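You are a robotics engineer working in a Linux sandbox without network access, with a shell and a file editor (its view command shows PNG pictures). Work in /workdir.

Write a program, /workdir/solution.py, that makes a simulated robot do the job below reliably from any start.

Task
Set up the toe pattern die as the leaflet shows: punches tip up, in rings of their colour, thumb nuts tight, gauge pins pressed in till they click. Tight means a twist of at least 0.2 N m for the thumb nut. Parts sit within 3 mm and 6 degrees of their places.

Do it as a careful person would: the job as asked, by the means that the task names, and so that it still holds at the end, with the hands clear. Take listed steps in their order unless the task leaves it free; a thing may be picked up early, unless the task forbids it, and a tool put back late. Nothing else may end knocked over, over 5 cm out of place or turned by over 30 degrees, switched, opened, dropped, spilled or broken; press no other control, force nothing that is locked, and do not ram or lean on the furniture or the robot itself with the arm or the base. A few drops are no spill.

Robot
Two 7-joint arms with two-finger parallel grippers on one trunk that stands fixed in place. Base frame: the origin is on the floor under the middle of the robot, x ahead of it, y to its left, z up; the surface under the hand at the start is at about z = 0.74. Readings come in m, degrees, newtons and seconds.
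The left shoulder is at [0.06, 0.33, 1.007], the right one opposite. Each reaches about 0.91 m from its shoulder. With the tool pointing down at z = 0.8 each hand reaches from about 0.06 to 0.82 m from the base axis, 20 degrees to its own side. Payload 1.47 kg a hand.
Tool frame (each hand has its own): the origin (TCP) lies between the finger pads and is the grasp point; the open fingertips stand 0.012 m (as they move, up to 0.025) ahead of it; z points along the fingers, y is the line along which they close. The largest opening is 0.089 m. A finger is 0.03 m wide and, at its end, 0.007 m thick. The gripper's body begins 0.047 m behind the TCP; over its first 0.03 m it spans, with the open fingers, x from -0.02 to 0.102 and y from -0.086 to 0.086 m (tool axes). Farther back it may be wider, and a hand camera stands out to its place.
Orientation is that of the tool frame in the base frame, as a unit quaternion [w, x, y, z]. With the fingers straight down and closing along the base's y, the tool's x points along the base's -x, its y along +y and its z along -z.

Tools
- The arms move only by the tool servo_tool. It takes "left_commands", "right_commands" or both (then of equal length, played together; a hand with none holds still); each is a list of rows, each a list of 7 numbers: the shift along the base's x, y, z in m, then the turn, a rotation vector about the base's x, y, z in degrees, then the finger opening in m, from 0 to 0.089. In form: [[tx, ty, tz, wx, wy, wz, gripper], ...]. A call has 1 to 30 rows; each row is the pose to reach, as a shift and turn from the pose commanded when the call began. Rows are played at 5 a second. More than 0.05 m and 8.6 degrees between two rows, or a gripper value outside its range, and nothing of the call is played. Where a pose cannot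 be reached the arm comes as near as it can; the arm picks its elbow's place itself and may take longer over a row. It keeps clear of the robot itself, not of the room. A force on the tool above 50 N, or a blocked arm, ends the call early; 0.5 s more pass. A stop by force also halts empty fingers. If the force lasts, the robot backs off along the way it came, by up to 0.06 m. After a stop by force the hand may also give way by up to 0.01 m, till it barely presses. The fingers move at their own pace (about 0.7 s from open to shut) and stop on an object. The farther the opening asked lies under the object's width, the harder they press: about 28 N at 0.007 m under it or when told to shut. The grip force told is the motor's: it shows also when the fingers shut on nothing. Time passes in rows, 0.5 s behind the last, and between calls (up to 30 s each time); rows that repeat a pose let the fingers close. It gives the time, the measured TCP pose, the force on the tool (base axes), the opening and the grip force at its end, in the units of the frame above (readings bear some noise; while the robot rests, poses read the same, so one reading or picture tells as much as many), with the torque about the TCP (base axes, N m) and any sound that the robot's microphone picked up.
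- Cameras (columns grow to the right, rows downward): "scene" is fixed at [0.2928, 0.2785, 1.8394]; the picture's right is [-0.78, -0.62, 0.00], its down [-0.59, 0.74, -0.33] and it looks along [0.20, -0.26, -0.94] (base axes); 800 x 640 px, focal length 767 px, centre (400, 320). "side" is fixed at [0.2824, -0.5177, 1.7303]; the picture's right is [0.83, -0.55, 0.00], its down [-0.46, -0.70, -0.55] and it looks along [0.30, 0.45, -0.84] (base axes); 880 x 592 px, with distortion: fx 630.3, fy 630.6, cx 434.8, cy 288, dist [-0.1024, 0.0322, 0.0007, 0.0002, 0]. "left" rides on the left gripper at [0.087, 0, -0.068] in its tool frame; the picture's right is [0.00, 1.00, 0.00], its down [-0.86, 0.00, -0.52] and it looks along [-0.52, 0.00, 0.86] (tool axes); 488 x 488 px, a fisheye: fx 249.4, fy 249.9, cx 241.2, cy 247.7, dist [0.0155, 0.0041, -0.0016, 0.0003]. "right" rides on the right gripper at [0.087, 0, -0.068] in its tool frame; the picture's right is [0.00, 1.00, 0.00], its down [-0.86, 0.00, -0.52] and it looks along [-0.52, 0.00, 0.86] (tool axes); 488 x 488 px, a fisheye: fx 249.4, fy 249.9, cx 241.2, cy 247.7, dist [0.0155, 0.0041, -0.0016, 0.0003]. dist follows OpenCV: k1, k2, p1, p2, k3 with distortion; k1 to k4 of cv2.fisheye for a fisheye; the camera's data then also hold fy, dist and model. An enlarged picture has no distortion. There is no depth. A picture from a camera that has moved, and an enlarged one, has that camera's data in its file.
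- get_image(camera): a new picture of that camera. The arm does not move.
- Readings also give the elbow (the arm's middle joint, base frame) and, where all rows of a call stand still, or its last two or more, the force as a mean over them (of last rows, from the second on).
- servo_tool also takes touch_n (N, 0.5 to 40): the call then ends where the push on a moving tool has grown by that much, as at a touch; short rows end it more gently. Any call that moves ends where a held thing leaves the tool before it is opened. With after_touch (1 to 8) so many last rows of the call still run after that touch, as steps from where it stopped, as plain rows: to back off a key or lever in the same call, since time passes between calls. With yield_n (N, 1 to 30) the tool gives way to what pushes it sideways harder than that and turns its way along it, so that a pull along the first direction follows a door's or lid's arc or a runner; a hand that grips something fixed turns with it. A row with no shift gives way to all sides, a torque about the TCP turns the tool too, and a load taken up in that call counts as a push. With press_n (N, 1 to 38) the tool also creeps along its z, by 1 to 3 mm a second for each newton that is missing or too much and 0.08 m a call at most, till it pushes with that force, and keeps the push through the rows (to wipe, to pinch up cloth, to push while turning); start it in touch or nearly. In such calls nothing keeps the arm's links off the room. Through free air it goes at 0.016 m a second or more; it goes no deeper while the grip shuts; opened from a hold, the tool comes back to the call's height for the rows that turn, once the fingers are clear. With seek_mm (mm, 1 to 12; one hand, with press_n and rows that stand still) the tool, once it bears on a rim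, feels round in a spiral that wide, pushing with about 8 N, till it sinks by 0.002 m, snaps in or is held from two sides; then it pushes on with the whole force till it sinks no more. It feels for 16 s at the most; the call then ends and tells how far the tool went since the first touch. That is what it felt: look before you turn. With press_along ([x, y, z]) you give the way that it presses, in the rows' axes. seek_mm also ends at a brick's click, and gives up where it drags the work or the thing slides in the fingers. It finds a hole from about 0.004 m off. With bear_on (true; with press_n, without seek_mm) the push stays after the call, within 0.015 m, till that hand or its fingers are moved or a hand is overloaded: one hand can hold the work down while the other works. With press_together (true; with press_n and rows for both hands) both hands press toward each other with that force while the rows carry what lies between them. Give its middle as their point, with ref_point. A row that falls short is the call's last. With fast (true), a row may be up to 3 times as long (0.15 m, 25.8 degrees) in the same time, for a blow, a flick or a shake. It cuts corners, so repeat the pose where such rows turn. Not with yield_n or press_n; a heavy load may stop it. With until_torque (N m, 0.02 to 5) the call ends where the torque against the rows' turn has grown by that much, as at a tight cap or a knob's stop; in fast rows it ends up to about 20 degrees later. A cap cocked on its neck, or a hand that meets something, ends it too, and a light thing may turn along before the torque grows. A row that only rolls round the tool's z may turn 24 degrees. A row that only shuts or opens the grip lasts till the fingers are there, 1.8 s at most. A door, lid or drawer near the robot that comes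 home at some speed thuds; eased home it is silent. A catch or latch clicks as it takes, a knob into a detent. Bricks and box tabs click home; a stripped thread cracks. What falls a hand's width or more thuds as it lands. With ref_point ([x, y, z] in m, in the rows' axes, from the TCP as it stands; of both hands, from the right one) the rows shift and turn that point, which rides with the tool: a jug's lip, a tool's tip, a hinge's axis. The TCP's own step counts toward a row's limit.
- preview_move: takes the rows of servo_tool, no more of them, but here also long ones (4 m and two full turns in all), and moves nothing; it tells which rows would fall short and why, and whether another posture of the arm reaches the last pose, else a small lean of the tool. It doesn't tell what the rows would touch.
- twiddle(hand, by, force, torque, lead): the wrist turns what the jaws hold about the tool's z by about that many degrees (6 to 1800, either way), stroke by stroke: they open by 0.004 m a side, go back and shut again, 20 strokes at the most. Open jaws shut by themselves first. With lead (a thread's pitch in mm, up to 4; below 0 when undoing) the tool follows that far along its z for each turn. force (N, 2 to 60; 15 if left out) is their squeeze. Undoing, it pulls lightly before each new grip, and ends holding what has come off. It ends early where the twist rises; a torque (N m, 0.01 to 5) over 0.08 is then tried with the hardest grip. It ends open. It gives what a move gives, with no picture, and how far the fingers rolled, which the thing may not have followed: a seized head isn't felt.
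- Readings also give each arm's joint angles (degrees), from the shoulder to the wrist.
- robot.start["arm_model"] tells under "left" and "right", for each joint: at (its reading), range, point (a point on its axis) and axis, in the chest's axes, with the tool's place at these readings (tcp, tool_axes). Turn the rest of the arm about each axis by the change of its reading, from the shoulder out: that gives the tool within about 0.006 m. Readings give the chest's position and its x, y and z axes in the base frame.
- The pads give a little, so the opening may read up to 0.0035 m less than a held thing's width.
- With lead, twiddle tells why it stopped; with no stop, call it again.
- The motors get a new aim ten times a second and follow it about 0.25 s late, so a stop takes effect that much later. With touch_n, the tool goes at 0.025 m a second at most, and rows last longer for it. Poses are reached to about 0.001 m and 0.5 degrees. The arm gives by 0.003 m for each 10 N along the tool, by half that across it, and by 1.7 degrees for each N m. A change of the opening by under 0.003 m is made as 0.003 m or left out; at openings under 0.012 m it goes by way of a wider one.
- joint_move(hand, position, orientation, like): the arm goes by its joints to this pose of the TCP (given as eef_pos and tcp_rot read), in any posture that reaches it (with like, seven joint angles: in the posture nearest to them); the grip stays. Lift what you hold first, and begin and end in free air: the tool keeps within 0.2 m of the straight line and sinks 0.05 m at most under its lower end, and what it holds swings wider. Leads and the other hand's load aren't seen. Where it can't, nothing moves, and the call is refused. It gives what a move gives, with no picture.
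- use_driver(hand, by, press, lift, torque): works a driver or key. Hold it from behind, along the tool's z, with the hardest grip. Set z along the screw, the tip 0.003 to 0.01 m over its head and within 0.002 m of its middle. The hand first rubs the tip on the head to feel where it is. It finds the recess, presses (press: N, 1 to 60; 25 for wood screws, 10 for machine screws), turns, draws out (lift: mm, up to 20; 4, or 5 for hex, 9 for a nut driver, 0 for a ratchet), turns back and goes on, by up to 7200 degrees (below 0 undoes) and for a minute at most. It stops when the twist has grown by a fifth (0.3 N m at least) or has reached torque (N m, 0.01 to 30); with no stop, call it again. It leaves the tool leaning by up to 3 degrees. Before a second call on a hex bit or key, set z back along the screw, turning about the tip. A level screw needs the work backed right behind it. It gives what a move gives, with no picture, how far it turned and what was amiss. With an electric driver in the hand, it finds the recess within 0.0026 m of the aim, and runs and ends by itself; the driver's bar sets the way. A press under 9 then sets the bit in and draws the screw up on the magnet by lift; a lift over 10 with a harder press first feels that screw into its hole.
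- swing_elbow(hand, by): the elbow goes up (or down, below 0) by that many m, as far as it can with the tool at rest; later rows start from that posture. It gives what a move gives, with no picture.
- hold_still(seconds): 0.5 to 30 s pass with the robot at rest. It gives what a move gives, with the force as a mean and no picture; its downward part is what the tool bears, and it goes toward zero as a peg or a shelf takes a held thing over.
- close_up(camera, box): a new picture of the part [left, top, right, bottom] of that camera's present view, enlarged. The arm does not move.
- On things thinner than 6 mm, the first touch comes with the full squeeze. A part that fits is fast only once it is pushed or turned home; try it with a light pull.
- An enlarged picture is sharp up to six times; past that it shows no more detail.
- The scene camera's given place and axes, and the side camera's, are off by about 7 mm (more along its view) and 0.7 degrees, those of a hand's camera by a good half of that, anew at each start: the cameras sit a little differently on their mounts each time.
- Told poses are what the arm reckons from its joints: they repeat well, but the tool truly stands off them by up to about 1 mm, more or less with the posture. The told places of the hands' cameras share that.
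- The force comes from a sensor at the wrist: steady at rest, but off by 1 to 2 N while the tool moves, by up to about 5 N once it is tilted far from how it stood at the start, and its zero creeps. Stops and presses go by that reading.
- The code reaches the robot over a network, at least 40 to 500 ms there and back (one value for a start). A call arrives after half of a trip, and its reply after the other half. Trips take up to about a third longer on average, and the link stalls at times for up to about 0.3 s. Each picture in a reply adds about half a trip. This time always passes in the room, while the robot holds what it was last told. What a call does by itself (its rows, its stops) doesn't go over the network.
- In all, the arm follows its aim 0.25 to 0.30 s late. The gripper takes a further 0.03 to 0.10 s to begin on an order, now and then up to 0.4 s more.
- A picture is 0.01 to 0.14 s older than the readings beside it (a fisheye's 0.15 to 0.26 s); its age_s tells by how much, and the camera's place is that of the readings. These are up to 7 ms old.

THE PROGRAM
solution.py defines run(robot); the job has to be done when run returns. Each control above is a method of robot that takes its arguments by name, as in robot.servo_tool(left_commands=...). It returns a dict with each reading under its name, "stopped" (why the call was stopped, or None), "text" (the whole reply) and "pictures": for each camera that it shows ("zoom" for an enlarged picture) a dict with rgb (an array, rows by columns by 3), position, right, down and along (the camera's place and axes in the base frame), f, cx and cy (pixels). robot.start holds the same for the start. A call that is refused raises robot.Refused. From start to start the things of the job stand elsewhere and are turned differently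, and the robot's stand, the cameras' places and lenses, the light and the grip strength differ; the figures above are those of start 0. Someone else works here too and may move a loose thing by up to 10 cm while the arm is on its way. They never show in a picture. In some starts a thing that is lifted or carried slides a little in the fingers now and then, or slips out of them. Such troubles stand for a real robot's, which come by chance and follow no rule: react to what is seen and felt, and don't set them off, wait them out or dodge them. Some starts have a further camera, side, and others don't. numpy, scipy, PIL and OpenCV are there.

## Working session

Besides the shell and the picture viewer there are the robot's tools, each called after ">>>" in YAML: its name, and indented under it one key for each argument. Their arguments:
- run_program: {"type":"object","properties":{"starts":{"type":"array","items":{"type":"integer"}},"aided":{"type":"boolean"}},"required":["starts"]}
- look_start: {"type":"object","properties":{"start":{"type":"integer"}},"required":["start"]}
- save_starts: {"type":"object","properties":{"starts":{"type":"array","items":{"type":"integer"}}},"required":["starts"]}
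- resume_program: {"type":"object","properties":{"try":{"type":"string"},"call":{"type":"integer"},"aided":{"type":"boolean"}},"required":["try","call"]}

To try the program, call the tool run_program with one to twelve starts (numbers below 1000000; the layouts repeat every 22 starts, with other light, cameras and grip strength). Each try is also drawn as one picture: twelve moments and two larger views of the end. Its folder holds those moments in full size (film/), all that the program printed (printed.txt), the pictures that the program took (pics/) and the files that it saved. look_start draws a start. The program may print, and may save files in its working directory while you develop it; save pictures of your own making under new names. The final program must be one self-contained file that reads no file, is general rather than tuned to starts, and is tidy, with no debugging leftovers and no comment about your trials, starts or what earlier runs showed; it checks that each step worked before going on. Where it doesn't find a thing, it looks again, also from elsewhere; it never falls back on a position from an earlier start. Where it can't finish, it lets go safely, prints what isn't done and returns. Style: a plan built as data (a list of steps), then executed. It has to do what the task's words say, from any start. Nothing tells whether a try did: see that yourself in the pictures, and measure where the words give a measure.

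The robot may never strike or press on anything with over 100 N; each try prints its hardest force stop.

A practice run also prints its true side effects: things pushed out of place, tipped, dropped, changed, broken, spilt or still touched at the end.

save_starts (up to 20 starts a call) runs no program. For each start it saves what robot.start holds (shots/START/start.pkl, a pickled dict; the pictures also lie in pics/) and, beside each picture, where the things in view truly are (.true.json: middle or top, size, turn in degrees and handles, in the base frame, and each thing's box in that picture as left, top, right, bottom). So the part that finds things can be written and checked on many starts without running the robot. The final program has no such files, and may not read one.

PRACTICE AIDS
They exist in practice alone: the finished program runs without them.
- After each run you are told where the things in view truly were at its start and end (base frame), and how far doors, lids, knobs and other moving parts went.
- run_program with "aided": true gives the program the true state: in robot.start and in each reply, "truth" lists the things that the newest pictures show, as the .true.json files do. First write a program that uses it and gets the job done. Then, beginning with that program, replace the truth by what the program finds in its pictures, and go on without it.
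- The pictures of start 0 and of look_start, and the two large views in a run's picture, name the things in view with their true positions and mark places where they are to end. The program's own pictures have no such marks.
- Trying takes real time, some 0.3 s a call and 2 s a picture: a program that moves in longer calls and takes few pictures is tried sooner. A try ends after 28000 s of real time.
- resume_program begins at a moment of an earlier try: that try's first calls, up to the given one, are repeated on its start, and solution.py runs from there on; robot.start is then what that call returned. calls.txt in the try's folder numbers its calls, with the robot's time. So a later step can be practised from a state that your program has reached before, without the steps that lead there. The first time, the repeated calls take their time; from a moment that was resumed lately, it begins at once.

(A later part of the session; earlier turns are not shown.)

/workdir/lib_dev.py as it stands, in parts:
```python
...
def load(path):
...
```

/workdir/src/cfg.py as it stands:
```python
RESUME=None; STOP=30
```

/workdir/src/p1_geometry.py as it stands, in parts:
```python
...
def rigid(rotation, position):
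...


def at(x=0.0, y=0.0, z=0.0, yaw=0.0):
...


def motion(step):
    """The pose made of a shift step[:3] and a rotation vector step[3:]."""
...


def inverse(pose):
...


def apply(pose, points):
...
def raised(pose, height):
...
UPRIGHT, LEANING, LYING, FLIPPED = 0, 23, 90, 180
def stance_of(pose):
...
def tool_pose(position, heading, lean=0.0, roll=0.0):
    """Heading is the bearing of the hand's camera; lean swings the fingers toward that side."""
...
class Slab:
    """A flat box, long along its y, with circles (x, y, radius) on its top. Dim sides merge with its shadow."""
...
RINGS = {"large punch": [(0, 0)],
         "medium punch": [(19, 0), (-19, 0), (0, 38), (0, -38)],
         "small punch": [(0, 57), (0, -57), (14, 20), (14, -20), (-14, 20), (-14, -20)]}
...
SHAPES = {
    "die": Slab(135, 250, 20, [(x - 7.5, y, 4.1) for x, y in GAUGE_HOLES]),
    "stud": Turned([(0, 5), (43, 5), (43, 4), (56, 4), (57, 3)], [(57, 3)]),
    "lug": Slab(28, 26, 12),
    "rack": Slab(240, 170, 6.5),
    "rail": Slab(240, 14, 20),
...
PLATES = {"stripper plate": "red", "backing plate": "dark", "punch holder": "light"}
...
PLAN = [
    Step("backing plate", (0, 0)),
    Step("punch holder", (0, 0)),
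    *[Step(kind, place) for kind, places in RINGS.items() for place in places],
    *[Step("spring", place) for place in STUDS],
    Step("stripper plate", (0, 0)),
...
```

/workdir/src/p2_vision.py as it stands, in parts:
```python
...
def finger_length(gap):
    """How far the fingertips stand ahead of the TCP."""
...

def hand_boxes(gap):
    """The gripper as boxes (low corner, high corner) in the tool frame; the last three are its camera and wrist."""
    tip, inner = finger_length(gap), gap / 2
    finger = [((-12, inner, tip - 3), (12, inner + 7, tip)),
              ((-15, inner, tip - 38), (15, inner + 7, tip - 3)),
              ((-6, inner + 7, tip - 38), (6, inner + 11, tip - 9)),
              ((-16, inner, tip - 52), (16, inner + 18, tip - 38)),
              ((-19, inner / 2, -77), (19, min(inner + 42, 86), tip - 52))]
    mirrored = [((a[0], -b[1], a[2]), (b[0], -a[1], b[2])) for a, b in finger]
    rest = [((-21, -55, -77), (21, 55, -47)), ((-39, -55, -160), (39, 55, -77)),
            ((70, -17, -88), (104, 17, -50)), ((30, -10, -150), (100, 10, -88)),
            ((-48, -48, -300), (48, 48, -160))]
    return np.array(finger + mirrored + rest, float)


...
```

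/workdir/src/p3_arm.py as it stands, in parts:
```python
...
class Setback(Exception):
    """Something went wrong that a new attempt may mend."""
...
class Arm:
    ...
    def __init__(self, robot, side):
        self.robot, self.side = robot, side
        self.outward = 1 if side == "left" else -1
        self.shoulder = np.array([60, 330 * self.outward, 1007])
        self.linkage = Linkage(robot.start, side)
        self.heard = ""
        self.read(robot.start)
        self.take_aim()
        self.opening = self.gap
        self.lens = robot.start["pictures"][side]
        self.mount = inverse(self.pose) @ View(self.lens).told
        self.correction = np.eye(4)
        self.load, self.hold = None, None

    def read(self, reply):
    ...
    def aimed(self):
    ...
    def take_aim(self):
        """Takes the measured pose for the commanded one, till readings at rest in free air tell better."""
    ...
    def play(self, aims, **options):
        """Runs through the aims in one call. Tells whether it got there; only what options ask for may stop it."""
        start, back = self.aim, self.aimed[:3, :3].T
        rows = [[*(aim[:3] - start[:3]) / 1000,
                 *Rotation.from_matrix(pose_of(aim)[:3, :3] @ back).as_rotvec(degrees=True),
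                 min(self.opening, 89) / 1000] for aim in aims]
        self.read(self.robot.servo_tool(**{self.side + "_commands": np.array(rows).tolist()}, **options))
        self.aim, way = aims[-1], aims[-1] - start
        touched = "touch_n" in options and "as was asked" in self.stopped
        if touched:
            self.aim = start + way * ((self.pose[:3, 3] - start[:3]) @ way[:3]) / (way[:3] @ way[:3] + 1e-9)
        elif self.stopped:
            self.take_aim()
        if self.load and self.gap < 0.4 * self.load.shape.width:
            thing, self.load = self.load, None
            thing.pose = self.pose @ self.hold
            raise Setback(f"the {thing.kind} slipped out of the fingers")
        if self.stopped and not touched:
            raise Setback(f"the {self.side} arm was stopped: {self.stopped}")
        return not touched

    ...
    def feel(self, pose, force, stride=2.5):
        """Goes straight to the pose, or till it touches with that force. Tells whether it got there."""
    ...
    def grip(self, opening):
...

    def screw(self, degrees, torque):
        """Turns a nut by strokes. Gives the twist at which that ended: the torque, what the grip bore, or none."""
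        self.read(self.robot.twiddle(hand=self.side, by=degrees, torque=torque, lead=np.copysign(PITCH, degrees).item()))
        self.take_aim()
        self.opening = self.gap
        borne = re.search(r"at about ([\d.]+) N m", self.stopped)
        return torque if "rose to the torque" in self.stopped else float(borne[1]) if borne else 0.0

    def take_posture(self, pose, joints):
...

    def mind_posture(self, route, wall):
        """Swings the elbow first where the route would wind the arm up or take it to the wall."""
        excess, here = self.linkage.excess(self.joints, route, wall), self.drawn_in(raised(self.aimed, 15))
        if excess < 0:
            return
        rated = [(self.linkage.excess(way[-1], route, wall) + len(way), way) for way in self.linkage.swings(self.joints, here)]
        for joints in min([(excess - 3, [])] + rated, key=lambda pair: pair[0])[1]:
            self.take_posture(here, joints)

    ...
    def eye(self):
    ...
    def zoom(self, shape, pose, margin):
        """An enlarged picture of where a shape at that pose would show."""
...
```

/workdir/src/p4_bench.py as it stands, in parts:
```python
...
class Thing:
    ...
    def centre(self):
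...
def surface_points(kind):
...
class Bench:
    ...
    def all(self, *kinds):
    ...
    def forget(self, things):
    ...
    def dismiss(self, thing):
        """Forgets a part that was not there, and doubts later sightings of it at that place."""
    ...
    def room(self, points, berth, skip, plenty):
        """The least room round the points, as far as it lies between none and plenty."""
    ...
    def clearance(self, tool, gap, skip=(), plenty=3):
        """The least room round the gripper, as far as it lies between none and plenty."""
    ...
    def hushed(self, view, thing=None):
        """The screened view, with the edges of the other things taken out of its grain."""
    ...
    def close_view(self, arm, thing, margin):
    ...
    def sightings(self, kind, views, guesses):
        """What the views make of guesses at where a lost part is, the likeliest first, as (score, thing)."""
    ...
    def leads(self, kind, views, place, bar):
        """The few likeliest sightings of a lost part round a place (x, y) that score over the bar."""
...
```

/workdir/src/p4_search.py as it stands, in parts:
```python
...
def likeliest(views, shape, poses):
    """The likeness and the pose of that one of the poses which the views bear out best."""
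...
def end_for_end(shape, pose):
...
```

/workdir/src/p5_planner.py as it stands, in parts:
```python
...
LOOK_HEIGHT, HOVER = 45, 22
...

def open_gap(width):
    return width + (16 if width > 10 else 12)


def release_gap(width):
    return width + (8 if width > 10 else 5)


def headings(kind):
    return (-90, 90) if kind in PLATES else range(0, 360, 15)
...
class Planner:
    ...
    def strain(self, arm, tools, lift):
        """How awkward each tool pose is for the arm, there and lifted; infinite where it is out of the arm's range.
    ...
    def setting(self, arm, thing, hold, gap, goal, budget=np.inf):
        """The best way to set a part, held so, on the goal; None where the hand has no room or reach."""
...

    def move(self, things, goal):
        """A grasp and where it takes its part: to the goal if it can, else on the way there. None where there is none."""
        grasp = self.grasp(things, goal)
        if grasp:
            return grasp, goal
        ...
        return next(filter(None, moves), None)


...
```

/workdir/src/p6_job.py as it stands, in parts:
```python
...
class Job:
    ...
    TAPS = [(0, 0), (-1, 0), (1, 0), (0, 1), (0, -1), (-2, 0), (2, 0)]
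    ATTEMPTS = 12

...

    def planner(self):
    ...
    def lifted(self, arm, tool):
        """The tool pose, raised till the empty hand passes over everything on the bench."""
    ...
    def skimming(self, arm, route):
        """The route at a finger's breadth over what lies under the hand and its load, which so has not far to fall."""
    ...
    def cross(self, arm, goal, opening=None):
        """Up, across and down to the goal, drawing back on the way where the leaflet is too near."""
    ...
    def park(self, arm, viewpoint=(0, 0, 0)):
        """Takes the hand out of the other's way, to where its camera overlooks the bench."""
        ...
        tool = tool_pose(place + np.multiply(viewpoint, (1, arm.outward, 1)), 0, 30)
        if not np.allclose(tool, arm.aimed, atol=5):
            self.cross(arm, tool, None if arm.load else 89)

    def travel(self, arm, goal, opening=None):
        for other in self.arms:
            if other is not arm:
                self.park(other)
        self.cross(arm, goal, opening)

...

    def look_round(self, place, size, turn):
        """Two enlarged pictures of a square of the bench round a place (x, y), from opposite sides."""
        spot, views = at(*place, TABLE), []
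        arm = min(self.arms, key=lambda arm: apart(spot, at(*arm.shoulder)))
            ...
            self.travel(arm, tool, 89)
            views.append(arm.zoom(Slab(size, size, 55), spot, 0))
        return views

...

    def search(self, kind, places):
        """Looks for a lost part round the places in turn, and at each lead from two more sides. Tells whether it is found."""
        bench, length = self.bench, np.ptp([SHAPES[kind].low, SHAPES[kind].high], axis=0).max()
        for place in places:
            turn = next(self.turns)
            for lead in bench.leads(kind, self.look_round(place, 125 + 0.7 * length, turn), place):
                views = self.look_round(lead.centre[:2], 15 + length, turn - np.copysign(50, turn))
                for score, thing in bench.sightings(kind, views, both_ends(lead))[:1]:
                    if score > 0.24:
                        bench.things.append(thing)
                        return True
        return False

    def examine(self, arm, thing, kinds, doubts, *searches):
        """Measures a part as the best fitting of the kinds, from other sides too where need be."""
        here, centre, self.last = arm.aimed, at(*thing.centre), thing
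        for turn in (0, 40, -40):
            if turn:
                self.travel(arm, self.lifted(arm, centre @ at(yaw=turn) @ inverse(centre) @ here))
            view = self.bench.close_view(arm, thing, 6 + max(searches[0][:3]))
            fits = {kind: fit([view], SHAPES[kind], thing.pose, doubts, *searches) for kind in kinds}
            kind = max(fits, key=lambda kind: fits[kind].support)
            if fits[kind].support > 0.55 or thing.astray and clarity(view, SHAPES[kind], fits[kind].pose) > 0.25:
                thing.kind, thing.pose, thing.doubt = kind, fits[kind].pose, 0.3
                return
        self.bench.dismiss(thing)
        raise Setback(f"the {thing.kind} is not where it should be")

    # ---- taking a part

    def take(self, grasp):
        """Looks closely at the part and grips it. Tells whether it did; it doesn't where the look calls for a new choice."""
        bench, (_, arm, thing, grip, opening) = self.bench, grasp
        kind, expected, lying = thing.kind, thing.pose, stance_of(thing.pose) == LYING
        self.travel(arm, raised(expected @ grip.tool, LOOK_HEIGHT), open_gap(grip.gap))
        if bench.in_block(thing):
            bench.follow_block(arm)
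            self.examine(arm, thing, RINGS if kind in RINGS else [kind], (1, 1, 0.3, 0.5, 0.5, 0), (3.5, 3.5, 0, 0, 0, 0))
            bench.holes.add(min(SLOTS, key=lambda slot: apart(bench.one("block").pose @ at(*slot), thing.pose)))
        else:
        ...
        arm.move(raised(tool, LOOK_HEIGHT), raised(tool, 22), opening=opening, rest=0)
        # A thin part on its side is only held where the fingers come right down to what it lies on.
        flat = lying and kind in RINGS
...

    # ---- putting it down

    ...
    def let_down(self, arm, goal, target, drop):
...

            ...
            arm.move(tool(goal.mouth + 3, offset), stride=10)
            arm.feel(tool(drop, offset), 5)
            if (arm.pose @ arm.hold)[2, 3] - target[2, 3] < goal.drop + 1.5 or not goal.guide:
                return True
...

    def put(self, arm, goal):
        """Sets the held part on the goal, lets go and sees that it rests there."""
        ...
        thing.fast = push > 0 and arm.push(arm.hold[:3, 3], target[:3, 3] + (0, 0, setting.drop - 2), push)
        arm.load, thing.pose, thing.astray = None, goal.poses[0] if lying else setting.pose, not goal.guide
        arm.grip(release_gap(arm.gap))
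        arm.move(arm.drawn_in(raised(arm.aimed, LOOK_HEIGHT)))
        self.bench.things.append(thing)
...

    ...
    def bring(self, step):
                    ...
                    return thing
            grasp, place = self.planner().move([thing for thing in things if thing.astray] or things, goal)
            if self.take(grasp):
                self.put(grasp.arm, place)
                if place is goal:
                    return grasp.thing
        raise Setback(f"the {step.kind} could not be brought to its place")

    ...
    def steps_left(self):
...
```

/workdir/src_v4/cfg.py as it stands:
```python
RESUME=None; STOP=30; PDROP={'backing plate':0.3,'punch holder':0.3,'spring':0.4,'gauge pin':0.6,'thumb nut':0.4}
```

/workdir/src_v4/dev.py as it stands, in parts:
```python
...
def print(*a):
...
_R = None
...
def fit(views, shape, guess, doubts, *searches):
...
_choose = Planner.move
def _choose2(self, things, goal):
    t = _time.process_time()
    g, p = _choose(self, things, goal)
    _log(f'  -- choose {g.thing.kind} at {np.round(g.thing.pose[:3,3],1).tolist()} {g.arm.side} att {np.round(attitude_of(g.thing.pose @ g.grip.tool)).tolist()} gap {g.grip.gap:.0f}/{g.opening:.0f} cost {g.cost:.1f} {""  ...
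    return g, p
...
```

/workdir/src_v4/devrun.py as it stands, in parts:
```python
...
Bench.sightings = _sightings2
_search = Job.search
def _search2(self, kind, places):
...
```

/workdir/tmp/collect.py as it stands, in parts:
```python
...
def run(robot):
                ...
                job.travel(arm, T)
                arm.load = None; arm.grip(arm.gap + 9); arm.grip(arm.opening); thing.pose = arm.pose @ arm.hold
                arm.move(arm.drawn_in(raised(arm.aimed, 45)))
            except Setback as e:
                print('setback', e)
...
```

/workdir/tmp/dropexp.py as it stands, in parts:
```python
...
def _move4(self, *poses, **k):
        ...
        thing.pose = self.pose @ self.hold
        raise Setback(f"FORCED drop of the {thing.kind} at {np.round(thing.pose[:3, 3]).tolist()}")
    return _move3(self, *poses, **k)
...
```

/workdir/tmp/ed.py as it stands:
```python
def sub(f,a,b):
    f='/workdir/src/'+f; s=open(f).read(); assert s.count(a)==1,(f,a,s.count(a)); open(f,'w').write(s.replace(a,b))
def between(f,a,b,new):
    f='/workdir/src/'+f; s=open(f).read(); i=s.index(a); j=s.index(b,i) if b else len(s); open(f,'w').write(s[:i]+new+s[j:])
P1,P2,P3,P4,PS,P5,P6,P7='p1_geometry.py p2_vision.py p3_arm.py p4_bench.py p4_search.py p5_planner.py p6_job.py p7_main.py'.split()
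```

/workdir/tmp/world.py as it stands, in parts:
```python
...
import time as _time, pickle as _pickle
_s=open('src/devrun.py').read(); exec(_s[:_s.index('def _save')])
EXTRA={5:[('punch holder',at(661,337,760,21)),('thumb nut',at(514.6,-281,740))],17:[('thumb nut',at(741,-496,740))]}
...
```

View /workdir/tmp/m.png

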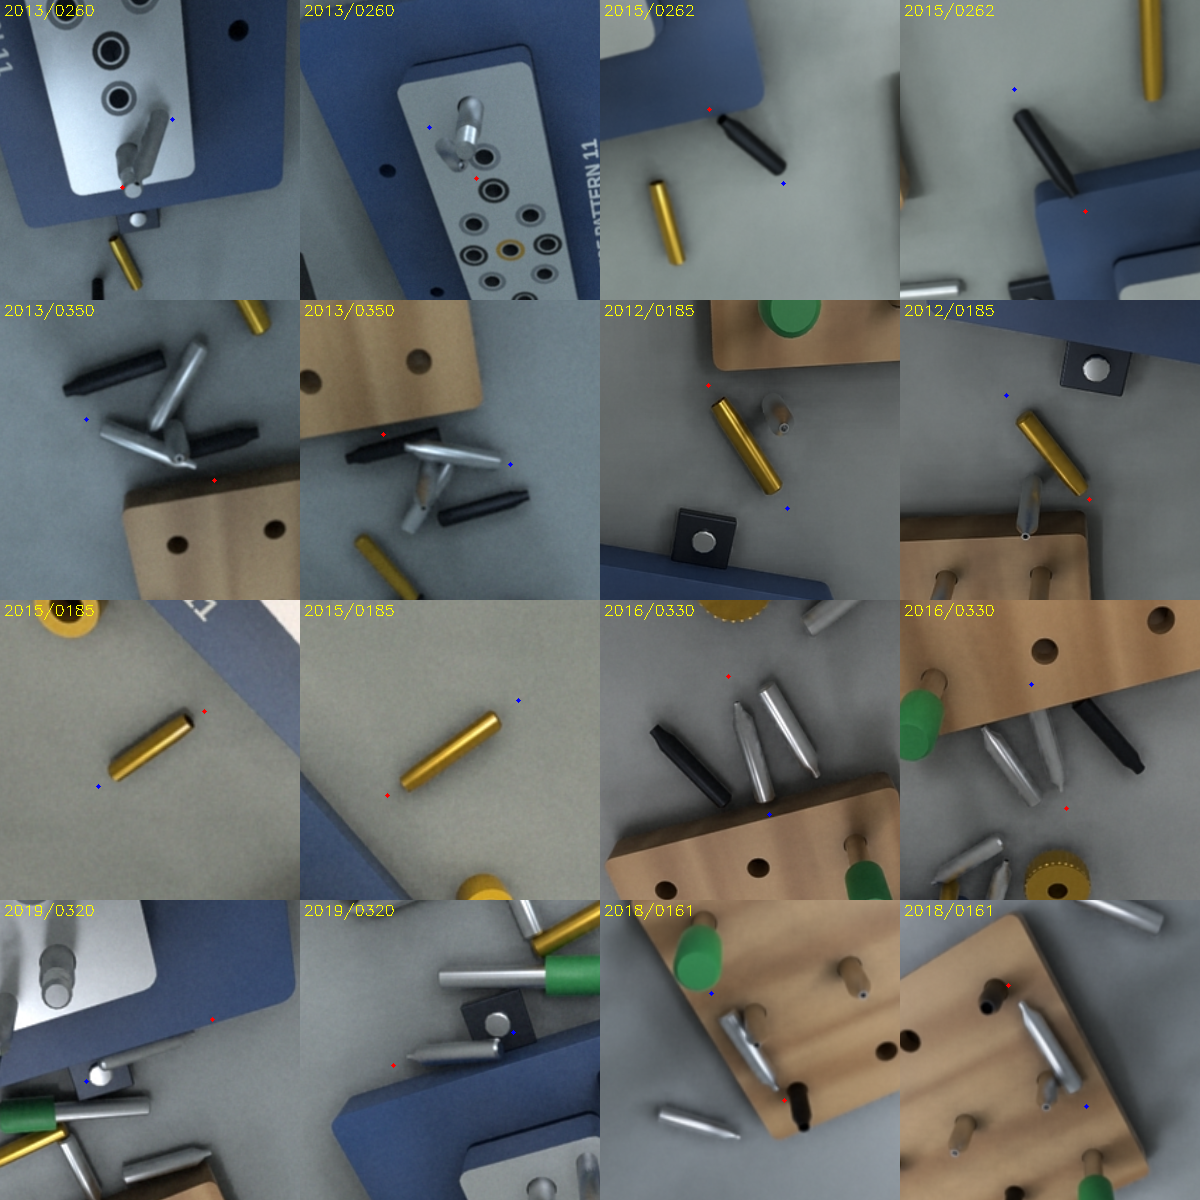

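```bash
cd /workdir; export OMP_NUM_THREADS=1; python3 - <<'EOF'
exec(open('/workdir/tmp/ed.py').read())
sub(P5,'''    def move(self, things, goal):''','''    def nudge(self, thing):
        """An arm and two tool poses between which its shut fingers push the thing toward more room; None where they can't."""
        points, ways = apply(thing.pose, surface_points(thing.kind)[::7]), []
        for bearing in range(0, 360, 10):
            ahead, aside = at(yaw=bearing)[:3, :2].T
            rear = points[points @ ahead < (points @ ahead).min() + 1].mean(0)
            near, far = (self.bench.room(points + way * ahead + (0, 0, 3), np.zeros(len(points)), [thing], 15) for way in (6, 20))
            for arm, turn, offset in product(self.arms if near > 0 else (), (0, 90, 180, 270), (0, -5, 5)):
                tools = np.array([tool_pose(rear + way * ahead + offset * aside + (0, 0, finger_length(0) - 1.5), bearing + turn)
                                  for way in (-20, -10, 0, 10)])
                ways.append((self.strain(arm, tools, LOOK_HEIGHT).mean() + abs(offset) - far, arm, tools))
        for cost, arm, tools in sorted(ways, key=lambda way: way[0]):
            if cost < np.inf and self.bench.clearance(tools[0], 0) > 1 and all(self.bench.clearance(tool, 0, [thing]) > 0.3 for tool in tools):
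                return arm, tools[0], tools[-1]
        return None

    def move(self, things, goal):''')
sub(P3,'''        self.load, self.hold = None, None
''','''        self.load, self.hold, self.span = None, None, 0.0
''')
sub(P3,"if self.load and self.gap < 0.4 * self.load.shape.width:","if self.load and self.gap < 0.45 * self.span:")
sub(P3,'''    def screw(self, degrees''','''    def seize(self, thing, width):
        """Shuts the fingers on a thing of that width and holds it. Tells whether it was there."""
        self.grip(0)
        if abs(self.gap + 1 - width) > 3:
            return False
        self.load, self.hold, self.span = thing, inverse(self.pose) @ thing.pose, self.gap
        self.hold[1, 3] -= apply(self.hold, (0, 0, thing.shape.height / 2))[1]
        return True

    def release(self):
        self.load = None
        self.grip(release_gap(self.gap))

    def screw(self, degrees''')
sub(P3,'''    def mind_posture(''','''    def unwind(self, pose):
        """Goes to a pose in open space, where it takes its easiest posture."""
        with suppress(Setback):
            self.move(rigid(self.aimed[:3, :3], pose[:3, 3]))
        self.take_posture(pose, np.array([0, -29, 9, 143, 0, 35, 10]))
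        self.take_aim()

    def mind_posture(''')
sub(P5,'''def open_gap(width):
    return width + (16 if width > 10 else 12)


def release_gap(width):
    return width + (8 if width > 10 else 5)


''','')
sub(P1,'''def hand_boxes(gap):''','''def open_gap(width):
    return width + (16 if width > 10 else 12)


def release_gap(width):
    return width + (8 if width > 10 else 5)


def hand_boxes(gap):''')
sub(P6,'''        if not np.allclose(tool, arm.aimed, atol=5):
            self.cross(arm, tool, None if arm.load else 89)

    def travel(self, arm, goal, opening=None):
        for other in self.arms:
            if other is not arm:
                self.park(other)
''','''        if arm.twisted and not arm.load:
            arm.move(self.lifted(arm, arm.aimed), rest=0)
            arm.unwind(tool)
        if not np.allclose(tool, arm.aimed, atol=5):
            self.cross(arm, tool, None if arm.load else 89)

    def travel(self, arm, goal, opening=None):
        for other in sorted(self.arms, key=lambda other: other is arm):
            if other is not arm or arm.twisted and not arm.load:
                self.park(other)
''')
between(P6,'    def look_round(','        spot, views','''    def look_round(self, place, size, turn):
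        """Two enlarged pictures of a square of the bench round a place (x, y), from opposite sides."""
''')
sub(P6,"views.append(arm.zoom(Slab(size, size, 55), spot, 0))","views.append(self.bench.hushed(arm.zoom(Slab(size, size, 55), spot, 0)))")
between(P6,'    def search(','    # ---- taking a part','''    def search(self, kind, places):
        """Looks for a lost part round the places in turn, and at each lead from two more sides. Tells whether it is found."""
        bench, shape = self.bench, SHAPES[kind]
        length = (shape.high - shape.low).max()
        for place in places:
            turn, bar, found = next(self.turns), 0.17 if np.linalg.norm(place - places[0]) < 60 else 0.24, None
            for lead in bench.leads(kind, self.look_round(place, 125 + 0.7 * length, turn), place, bar - 0.11):
                views = self.look_round(lead.centre[:2], 15 + length, turn - np.copysign(50, turn))
                guesses = [lead.pose, end_for_end(shape, lead.pose)] if stance_of(lead.pose) == LYING else [lead.pose]
                for score, thing in bench.sightings(kind, views, guesses):
                    if score > bar:
                        bar, found = score, thing
                if bar > 0.3:
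                    break
            if found:
                bench.things.append(found)
                return True
        return False

    def examine(self, arm, thing, kinds, doubts, *searches):
        """Measures a part as the best fitting of the kinds, from other sides too where need be."""
        here, centre, self.last = arm.aimed, at(*thing.centre), thing
        for turn in (0, 40, -40):
            if turn:
                self.travel(arm, self.lifted(arm, centre @ at(yaw=turn) @ inverse(centre) @ here))
            view = self.bench.close_view(arm, thing, 6 + max(searches[0][:3]) + 10 * thing.astray)
            fits = {kind: fit([view], SHAPES[kind], thing.pose, doubts, *searches) for kind in kinds}
            kind = max(fits, key=lambda kind: fits[kind].support)
            pose, seen = fits[kind].pose, fits[kind].support > 0.55
            if thing.astray and not seen:
                score, pose = likeliest([self.bench.hushed(view, thing)], SHAPES[kind], [pose, thing.pose])
                seen = score > 0.17
            if seen:
                thing.kind, thing.pose, thing.doubt = kind, pose, 0.3
                return
        self.bench.dismiss(thing)
        raise Setback(f"the {thing.kind} is not where it should be")

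''')
between(P6,'        # A thin part on its side is only held','    # ---- putting it down','''        # A rod on its side is only held where the fingers, which grow longer as they shut, come right down beside it.
        flat, growth = lying and thing.shape.slender, max(0, finger_length(grip.gap) - finger_length(opening))
        if not arm.feel(raised(tool, -(4 + growth) * flat), 5, stride=2.5 if flat else 5):
            if arm.pose[2, 3] + growth * flat - tool[2, 3] > 1.5:
                raise Setback(f"the fingers met something beside the {kind}")
            arm.move(raised(arm.aimed, 0.6 + growth), rest=0)
        if not arm.seize(thing, grip.gap):
            bench.dismiss(thing)
            raise Setback(f"the fingers missed the {kind}")
        bench.forget([thing])
        thing.step = None
        arm.move(raised(arm.aimed, 22), stride=8, rest=0)
        return True

    def hand_over(self, giver, handover):
        """Offers the held rod to the other hand, which sees that it comes tip first and takes it. Gives that hand."""
        thing, (offer, taker, grip) = giver.load, handover
        self.travel(giver, offer)
        thing.pose = giver.pose @ giver.hold
        tool = thing.pose @ grip.tool
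        self.cross(taker, tool @ at(z=-LOOK_HEIGHT), open_gap(grip.gap))
        if thing.kind in RINGS and not self.tip_first(giver, taker, thing):
            giver.hold = end_for_end(thing.shape, giver.hold)
            raise Setback(f"the {thing.kind} is held by its tip")
        try:
            taker.feel(tool, 5)
            if np.linalg.norm(taker.pose[:3, 3] - tool[:3, 3]) > 5 or not taker.seize(thing, grip.gap):
                raise Setback(f"the other hand did not get hold of the {thing.kind}")
            giver.release()
        finally:
            empty = giver if taker.load else taker
            empty.grip(open_gap(grip.gap))
            empty.move(empty.aimed @ at(z=-LOOK_HEIGHT))
        return taker

    def tip_first(self, giver, taker, thing):
        return True

    def dislodge(self, thing):
        """Pushes a part that the fingers cannot get round; it has to be sought anew."""
        nudge, self.last = self.planner().nudge(thing), thing
        if nudge:
            arm, start, end = nudge
            self.bench.tried.append(start)
            self.travel(arm, raised(start, LOOK_HEIGHT), 0)
            if arm.feel(start, 5, stride=5):
                arm.feel(end, 8)
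        self.bench.dismiss(thing)

''')
sub(P6,'''            arm.feel(tool(drop, offset), 5)
''','''            arm.feel(tool(drop if goal.guide else -2, offset), 5)
''')
sub(P6,'''        arm.load, thing.pose, thing.astray = None, goal.poses[0] if lying else setting.pose, not goal.guide
        arm.grip(release_gap(arm.gap))
''','''        thing.pose, thing.astray = goal.poses[0] if lying else setting.pose, not goal.guide
        arm.release()
''')
sub(P6,'''            grasp, place = self.planner().move([thing for thing in things if thing.astray] or things, goal)
            if self.take(grasp):
                self.put(grasp.arm, place)
                if place is goal:
''','''            things = [thing for thing in things if thing.astray] or things
            move = self.planner().move(things, goal)
            if not move:
                if things[0].astray:
                    self.dislodge(things[0])
                raise Setback(f"the hands cannot get at the {step.kind}")
            grasp, place = move
            if self.take(grasp):
                arm, place = (self.hand_over(grasp.arm, place), goal) if isinstance(place, Handover) else (grasp.arm, place)
                self.put(arm, place)
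                if place is goal:
''')
sub(P6,'''                arm.load = None
                arm.grip(release_gap(arm.gap))
''','''                arm.release()
''')
sub(P6,"ATTEMPTS = 12","ATTEMPTS = 16")
s=open('src/devrun.py').read()
s=s.replace("_search = Job.search",'''_tip = Job.tip_first
def _tip2(self, giver, taker, thing):
    _R.truth = []; out = []
    for arm in (taker, giver):
        v = arm.zoom(thing.shape, thing.pose, 8)
        pic = dict(v.picture); pic['rgb'] = cv2.imencode('.png', np.ascontiguousarray(pic['rgb']))[1]
        out.append(dict(pic=pic, corr=inverse(v.told) @ v.pose, screens=v.screens))
    _pickle.dump(dict(views=out, kind=thing.kind, pose=thing.pose, giver=giver.pose, taker=taker.pose, truth=_R.truth), open(f'tip{_R.n:04d}.pkl', 'wb'))
    ok = _tip(self, giver, taker, thing)
    for t in _R.truth or []:
        if t['name'] == thing.kind and np.linalg.norm(np.array(t['centre']) * 1e3 - thing.centre) < 15:
            print('tip check', ok, 'true tilt', t['tilt']); ok = t['tilt'] < 90
    return ok
Job.tip_first = _tip2
_search = Job.search''')
open('src/devrun.py','w').write(s)
s=open('src/dev.py').read()
s=s.replace('''    g, p = _choose(self, things, goal)
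''','''    mv = _choose(self, things, goal)
    if not mv: return mv
    g, p = mv
''').replace('''else "STOPOVER "''','''else "HANDOVER " + str(np.round(p.offer[:3,3]).tolist()) if isinstance(p, Handover) else "STOPOVER "''')
open('src/dev.py','w').write(s)
EOF
cat tmp/collect.py | head -50; python3 - <<'EOF'
import pickle,glob
d=pickle.load(open(sorted(glob.glob('/workdir/runs/027_start2012/look*.pkl'))[2],'rb')); print(d['truth'][:2], d['t2'])
EOF
```

```text
_rng = np.random.default_rng()
def _pack(views):
    out = []
    for v in views:
        pic = dict(v.picture); pic['rgb'] = cv2.imencode('.png', np.ascontiguousarray(pic['rgb']))[1]
        out.append(dict(pic=pic, corr=inverse(v.told) @ v.pose, screens=v.screens))
    return out
def _stray(job, kind, place):
    name = {'spring': 'urethane spring'}.get(kind, kind)
    known = [t.centre for t in job.bench.all(kind)]
    c = [t for t in _R.truth or [] if t['name'] == name and all(np.linalg.norm(np.array(t['centre']) * 1e3 - k) > 6 for k in known)]
    return min(c, key=lambda t: np.linalg.norm(np.array(t['centre'][:2]) * 1e3 - place), default=None)
def run(robot):
    global _R
    _R = robot = _Proxy(robot)
    job = Job(robot); b = job.bench
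    try:
        job.persist(job.find_die); job.persist(job.survey)
        for s in PLAN[:2]: job.carry_out(s)
        order = [3, 7, 8, 2, 9, 10, 18, 4, 11, 12]
        for k in order:
            step = PLAN[k]; h = HANDLING[step.kind]; rest = job.seat(step, h.rest)
            goal = Goal(turned_round(step.kind, rest), h.drop - h.rest, h.mouth - h.rest, b.one(h.guide), step)
            try:
                job.free_hands()
                things = [t for t in b.loose(step.kind) if not t.astray]
                g = job.planner().grasp(things, goal)
                if not g or not job.take(g): continue
                arm, thing = g.arm, g.thing
                foot = (arm.pose @ arm.hold)[:3, 3]; f = _rng.uniform(0.05, 1)
                p = foot * (1 - f) + rest[:3, 3] * f + np.r_[_rng.uniform(-15, 15, 2), 0]
                tilt = motion((0, 0, 0, *(_rng.uniform(11, 16) * np.array([np.cos(a := _rng.uniform(0, 6.3)), np.sin(a)])), 0))
                T = at(*p[:2], 800) @ tilt @ rigid((arm.pose @ arm.hold)[:3, :3], (0, 0, 0)) @ inverse(arm.hold)
                T = job.skimming(arm, [T, T])[0]
                job.travel(arm, T)
                arm.load = None; arm.grip(arm.gap + 9); arm.grip(arm.opening); thing.pose = arm.pose @ arm.hold
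                arm.move(arm.drawn_in(raised(arm.aimed, 45)))
            except Setback as e:
                print('setback', e)
                if 'slipped' not in str(e): continue
                thing = job.last
            job.last = thing; place = thing.centre[:2]; length = thing.shape.height; turn = next(job.turns)
            try:
                _R.truth = []
                wide = _look_round(job, place, 125 + 0.7 * length, turn); t = _stray(job, thing.kind, place)
                if not t:
                    robot.get_image(camera='scene'); t = _stray(job, thing.kind, place)
                if not t:
                    print('lost', thing.kind); continue
[{'name': 'backing plate', 'centre': [0.668, 0.04, 0.762], 'size': [0.196, 0.056, 0.004], 'yaw': -90.0, 'tilt': 0, 'foot_top_z': [0.76, 0.764]}, {'name': 'punch holder', 'centre': [0.667, 0.04, 0.773], 'size': [0.196, 0.056, 0.018], 'yaw': -90.0, 'tilt': 0, 'foot_top_z': [0.764, 0.782]}] {'name': 'small punch', 'centre': [0.651, -0.153, 0.76], 'size': [0.008, 0.008, 0.04], 'yaw': -86.0, 'tilt': 0, 'foot_top_z': [0.74, 0.78]}Traceback (most recent call last):
  File "<stdin>", line 54, in <module>
  File "<string>", line 2, in sub
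AssertionError: ('/workdir/src/p1_geometry.py', 'def hand_boxes(gap):', 0)
```

```bash
cd /workdir; export OMP_NUM_THREADS=1; grep -n "def hand_boxes\|def open_gap" src/p*.py; python3 - <<'EOF'
exec(open('/workdir/tmp/ed.py').read())
sub(P2,'''def hand_boxes(gap):''','''def open_gap(width):
    return width + (16 if width > 10 else 12)


def release_gap(width):
    return width + (8 if width > 10 else 5)


def hand_boxes(gap):''')
sub(P6,'''        if not np.allclose(tool, arm.aimed, atol=5):
            self.cross(arm, tool, None if arm.load else 89)

    def travel(self, arm, goal, opening=None):
        for other in self.arms:
            if other is not arm:
                self.park(other)
''','''        if arm.twisted and not arm.load:
            arm.move(self.lifted(arm, arm.aimed), rest=0)
            arm.unwind(tool)
        if not np.allclose(tool, arm.aimed, atol=5):
            self.cross(arm, tool, None if arm.load else 89)

    def travel(self, arm, goal, opening=None):
        for other in sorted(self.arms, key=lambda other: other is arm):
            if other is not arm or arm.twisted and not arm.load:
                self.park(other)
''')
sub(P6,"views.append(arm.zoom(Slab(size, size, 55), spot, 0))","views.append(self.bench.hushed(arm.zoom(Slab(size, size, 55), spot, 0)))")
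between(P6,'    def search(','    # ---- taking a part','''    def search(self, kind, places):
        """Looks for a lost part round the places in turn, and at each lead from two more sides. Tells whether it is found."""
        bench, shape = self.bench, SHAPES[kind]
        length = (shape.high - shape.low).max()
        for place in places:
            turn, bar, found = next(self.turns), 0.17 if np.linalg.norm(place - places[0]) < 60 else 0.24, None
            for lead in bench.leads(kind, self.look_round(place, 125 + 0.7 * length, turn), place, bar - 0.11):
                views = self.look_round(lead.centre[:2], 15 + length, turn - np.copysign(50, turn))
                guesses = [lead.pose, end_for_end(shape, lead.pose)] if stance_of(lead.pose) == LYING else [lead.pose]
                for score, thing in bench.sightings(kind, views, guesses):
                    if score > bar:
                        bar, found = score, thing
                if bar > 0.3:
                    break
            if found:
                bench.things.append(found)
                return True
        return False

    def examine(self, arm, thing, kinds, doubts, *searches):
        """Measures a part as the best fitting of the kinds, from other sides too where need be."""
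        here, centre, self.last = arm.aimed, at(*thing.centre), thing
        for turn in (0, 40, -40):
            if turn:
                self.travel(arm, self.lifted(arm, centre @ at(yaw=turn) @ inverse(centre) @ here))
            view = self.bench.close_view(arm, thing, 6 + max(searches[0][:3]) + 8 * thing.astray)
            fits = {kind: fit([view], SHAPES[kind], thing.pose, doubts, *searches) for kind in kinds}
            kind = max(fits, key=lambda kind: fits[kind].support)
            pose, seen = fits[kind].pose, fits[kind].support > 0.55
            if thing.astray and not seen:
                score, pose = likeliest([self.bench.hushed(view, thing)], SHAPES[kind], [pose, thing.pose])
                seen = score > 0.17
            if seen:
                thing.kind, thing.pose, thing.doubt = kind, pose, 0.3
                return
        self.bench.dismiss(thing)
        raise Setback(f"the {thing.kind} is not where it should be")

''')
between(P6,'        # A thin part on its side is only held','    # ---- putting it down','''        # A rod on its side is only held where the fingers, which grow longer as they shut, come right down beside it.
        flat, growth = lying and thing.shape.slender, max(0, finger_length(grip.gap) - finger_length(opening))
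        if not arm.feel(raised(tool, -(4 + growth) * flat), 5, stride=2.5 if flat else 5):
            if arm.pose[2, 3] + growth * flat - tool[2, 3] > 1.5:
                raise Setback(f"the fingers met something beside the {kind}")
            arm.move(raised(arm.aimed, 0.6 + growth), rest=0)
        if not arm.seize(thing, grip.gap):
            bench.dismiss(thing)
            raise Setback(f"the fingers missed the {kind}")
        bench.forget([thing])
        thing.step = None
        arm.move(raised(arm.aimed, 22), stride=8, rest=0)
        return True

    def hand_over(self, giver, handover):
        """Offers the held rod to the other hand, which sees that it comes tip first and takes it. Gives that hand."""
        thing, (offer, taker, grip) = giver.load, handover
        self.travel(giver, offer)
        thing.pose = giver.pose @ giver.hold
        tool = thing.pose @ grip.tool
        self.cross(taker, tool @ at(z=-LOOK_HEIGHT), open_gap(grip.gap))
        if thing.kind in RINGS and not self.tip_first(giver, taker, thing):
            giver.hold = end_for_end(thing.shape, giver.hold)
            raise Setback(f"the {thing.kind} is held by its tip")
        try:
            taker.feel(tool, 5)
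            if np.linalg.norm(taker.pose[:3, 3] - tool[:3, 3]) > 5 or not taker.seize(thing, grip.gap):
                raise Setback(f"the other hand did not get hold of the {thing.kind}")
            giver.release()
        finally:
            empty = giver if taker.load else taker
            empty.grip(open_gap(grip.gap))
            empty.move(empty.aimed @ at(z=-LOOK_HEIGHT))
        return taker

    def tip_first(self, giver, taker, thing):
        return True

    def dislodge(self, thing):
        """Pushes a part that the fingers cannot get round; it has to be sought anew."""
        nudge, self.last = self.planner().nudge(thing), thing
        if nudge:
            arm, start, end = nudge
            self.bench.tried.append(start)
            self.travel(arm, raised(start, LOOK_HEIGHT), 0)
            if arm.feel(start, 5, stride=5):
                arm.feel(end, 8)
        self.bench.dismiss(thing)

''')
sub(P6,'''            arm.feel(tool(drop, offset), 5)
''','''            arm.feel(tool(drop if goal.guide else -2, offset), 5)
''')
sub(P6,'''        arm.load, thing.pose, thing.astray = None, goal.poses[0] if lying else setting.pose, not goal.guide
        arm.grip(release_gap(arm.gap))
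''','''        thing.pose, thing.astray = goal.poses[0] if lying else setting.pose, not goal.guide
        arm.release()
''')
sub(P6,'''            grasp, place = self.planner().move([thing for thing in things if thing.astray] or things, goal)
            if self.take(grasp):
                self.put(grasp.arm, place)
                if place is goal:
''','''            things = [thing for thing in things if thing.astray] or things
            move = self.planner().move(things, goal)
            if not move:
                if things[0].astray:
                    self.dislodge(things[0])
                raise Setback(f"the hands cannot get at the {step.kind}")
            grasp, place = move
            if self.take(grasp):
                arm, place = (self.hand_over(grasp.arm, place), goal) if isinstance(place, Handover) else (grasp.arm, place)
                self.put(arm, place)
                if place is goal:
''')
sub(P6,'''                arm.load = None
                arm.grip(release_gap(arm.gap))
''','''                arm.release()
''')
sub(P6,"ATTEMPTS = 12","ATTEMPTS = 16")
s=open('src/devrun.py').read()
s=s.replace("_search = Job.search",'''_tip = Job.tip_first
def _tip2(self, giver, taker, thing):
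    _R.truth = []; out = []
    for arm in (taker, giver):
        v = arm.zoom(thing.shape, thing.pose, 8)
        pic = dict(v.picture); pic['rgb'] = cv2.imencode('.png', np.ascontiguousarray(pic['rgb']))[1]
        out.append(dict(pic=pic, corr=inverse(v.told) @ v.pose, screens=v.screens))
    _pickle.dump(dict(views=out, kind=thing.kind, pose=thing.pose, giver=giver.pose, taker=taker.pose, truth=_R.truth), open(f'tip{_R.n:04d}.pkl', 'wb'))
    ok = _tip(self, giver, taker, thing)
    for t in _R.truth or []:
        if t['name'] == thing.kind and np.linalg.norm(np.array(t['centre']) * 1e3 - thing.centre) < 15:
            print('tip check', ok, 'true tilt', t['tilt']); ok = t['tilt'] < 90
    return ok
Job.tip_first = _tip2
_search = Job.search''')
open('src/devrun.py','w').write(s)
s=open('src/dev.py').read()
s=s.replace('''    g, p = _choose(self, things, goal)
''','''    mv = _choose(self, things, goal)
    if not mv: return mv
    g, p = mv
''').replace('''else "STOPOVER "''','''else "HANDOVER " + str(np.round(p.offer[:3,3]).tolist()) if isinstance(p, Handover) else "STOPOVER "''')
open('src/dev.py','w').write(s)
EOF
python3 - <<'EOF'
import pickle,glob
print(sorted({pickle.load(open(f,'rb'))['t2']['tilt'] for f in glob.glob('/workdir/runs/027_start*/look*.pkl')}))
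EOF
```

```text
src/p2_vision.py:9:def hand_boxes(gap):
[0, 21, 27, 61, 74, 90, 107]
```

```bash
cd /workdir; cat > tmp/topple.py <<'EOF'

_rng = np.random.default_rng()
_dropped = set()
_put = Job.put
def _put2(self, arm, goal):
    k = PLAN.index(self.steps_left()[0]); thing = arm.load
    first = k not in _dropped; _dropped.add(k)
    if first and goal.step and _rng.random() < PDROP.get(thing.kind, PDROP.get('*', 0.4)):
        foot = (arm.pose @ arm.hold)[:3, 3]; f = _rng.uniform(0.0, 1)
        p = foot * (1 - f) + goal.poses[0][:3, 3] * f + np.r_[_rng.uniform(-12, 12, 2), 0]
        amount = _rng.uniform(0, 5) if thing.kind in PLATES else _rng.uniform(11, 16) if thing.shape.slender else _rng.uniform(20, 34)
        tilt = motion((0, 0, 0, *(amount * np.array([np.cos(a := _rng.uniform(0, 6.3)), np.sin(a)])), 0))
        spin = at(yaw=_rng.uniform(-25, 25)) if thing.kind in PLATES else np.eye(4)
        T = at(*p[:2], 800) @ spin @ tilt @ rigid((arm.pose @ arm.hold)[:3, :3], (0, 0, 0)) @ inverse(arm.hold)
        T = self.skimming(arm, [T, T])[0]
        if self.planner().strain(arm, T[None], 0)[0] < np.inf and self.bench.clearance(T, 40) > 0:
            self.travel(arm, T)
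            arm.load = None; arm.grip(min(89, arm.gap + 9)); arm.grip(arm.opening); thing.pose = arm.pose @ arm.hold
            raise Setback(f"FORCED drop of the {thing.kind} at {np.round(thing.pose[:3, 3]).tolist()}")
    return _put(self, arm, goal)
Job.put = _put2
EOF
echo "RESUME=None; STOP=13; PDROP={'*':0.8,'backing plate':0,'punch holder':0}" > src/cfg.py; ./build.sh src/dev.py src/devrun.py src/cfg.py tmp/topple.py
```

```text
(no output)
```

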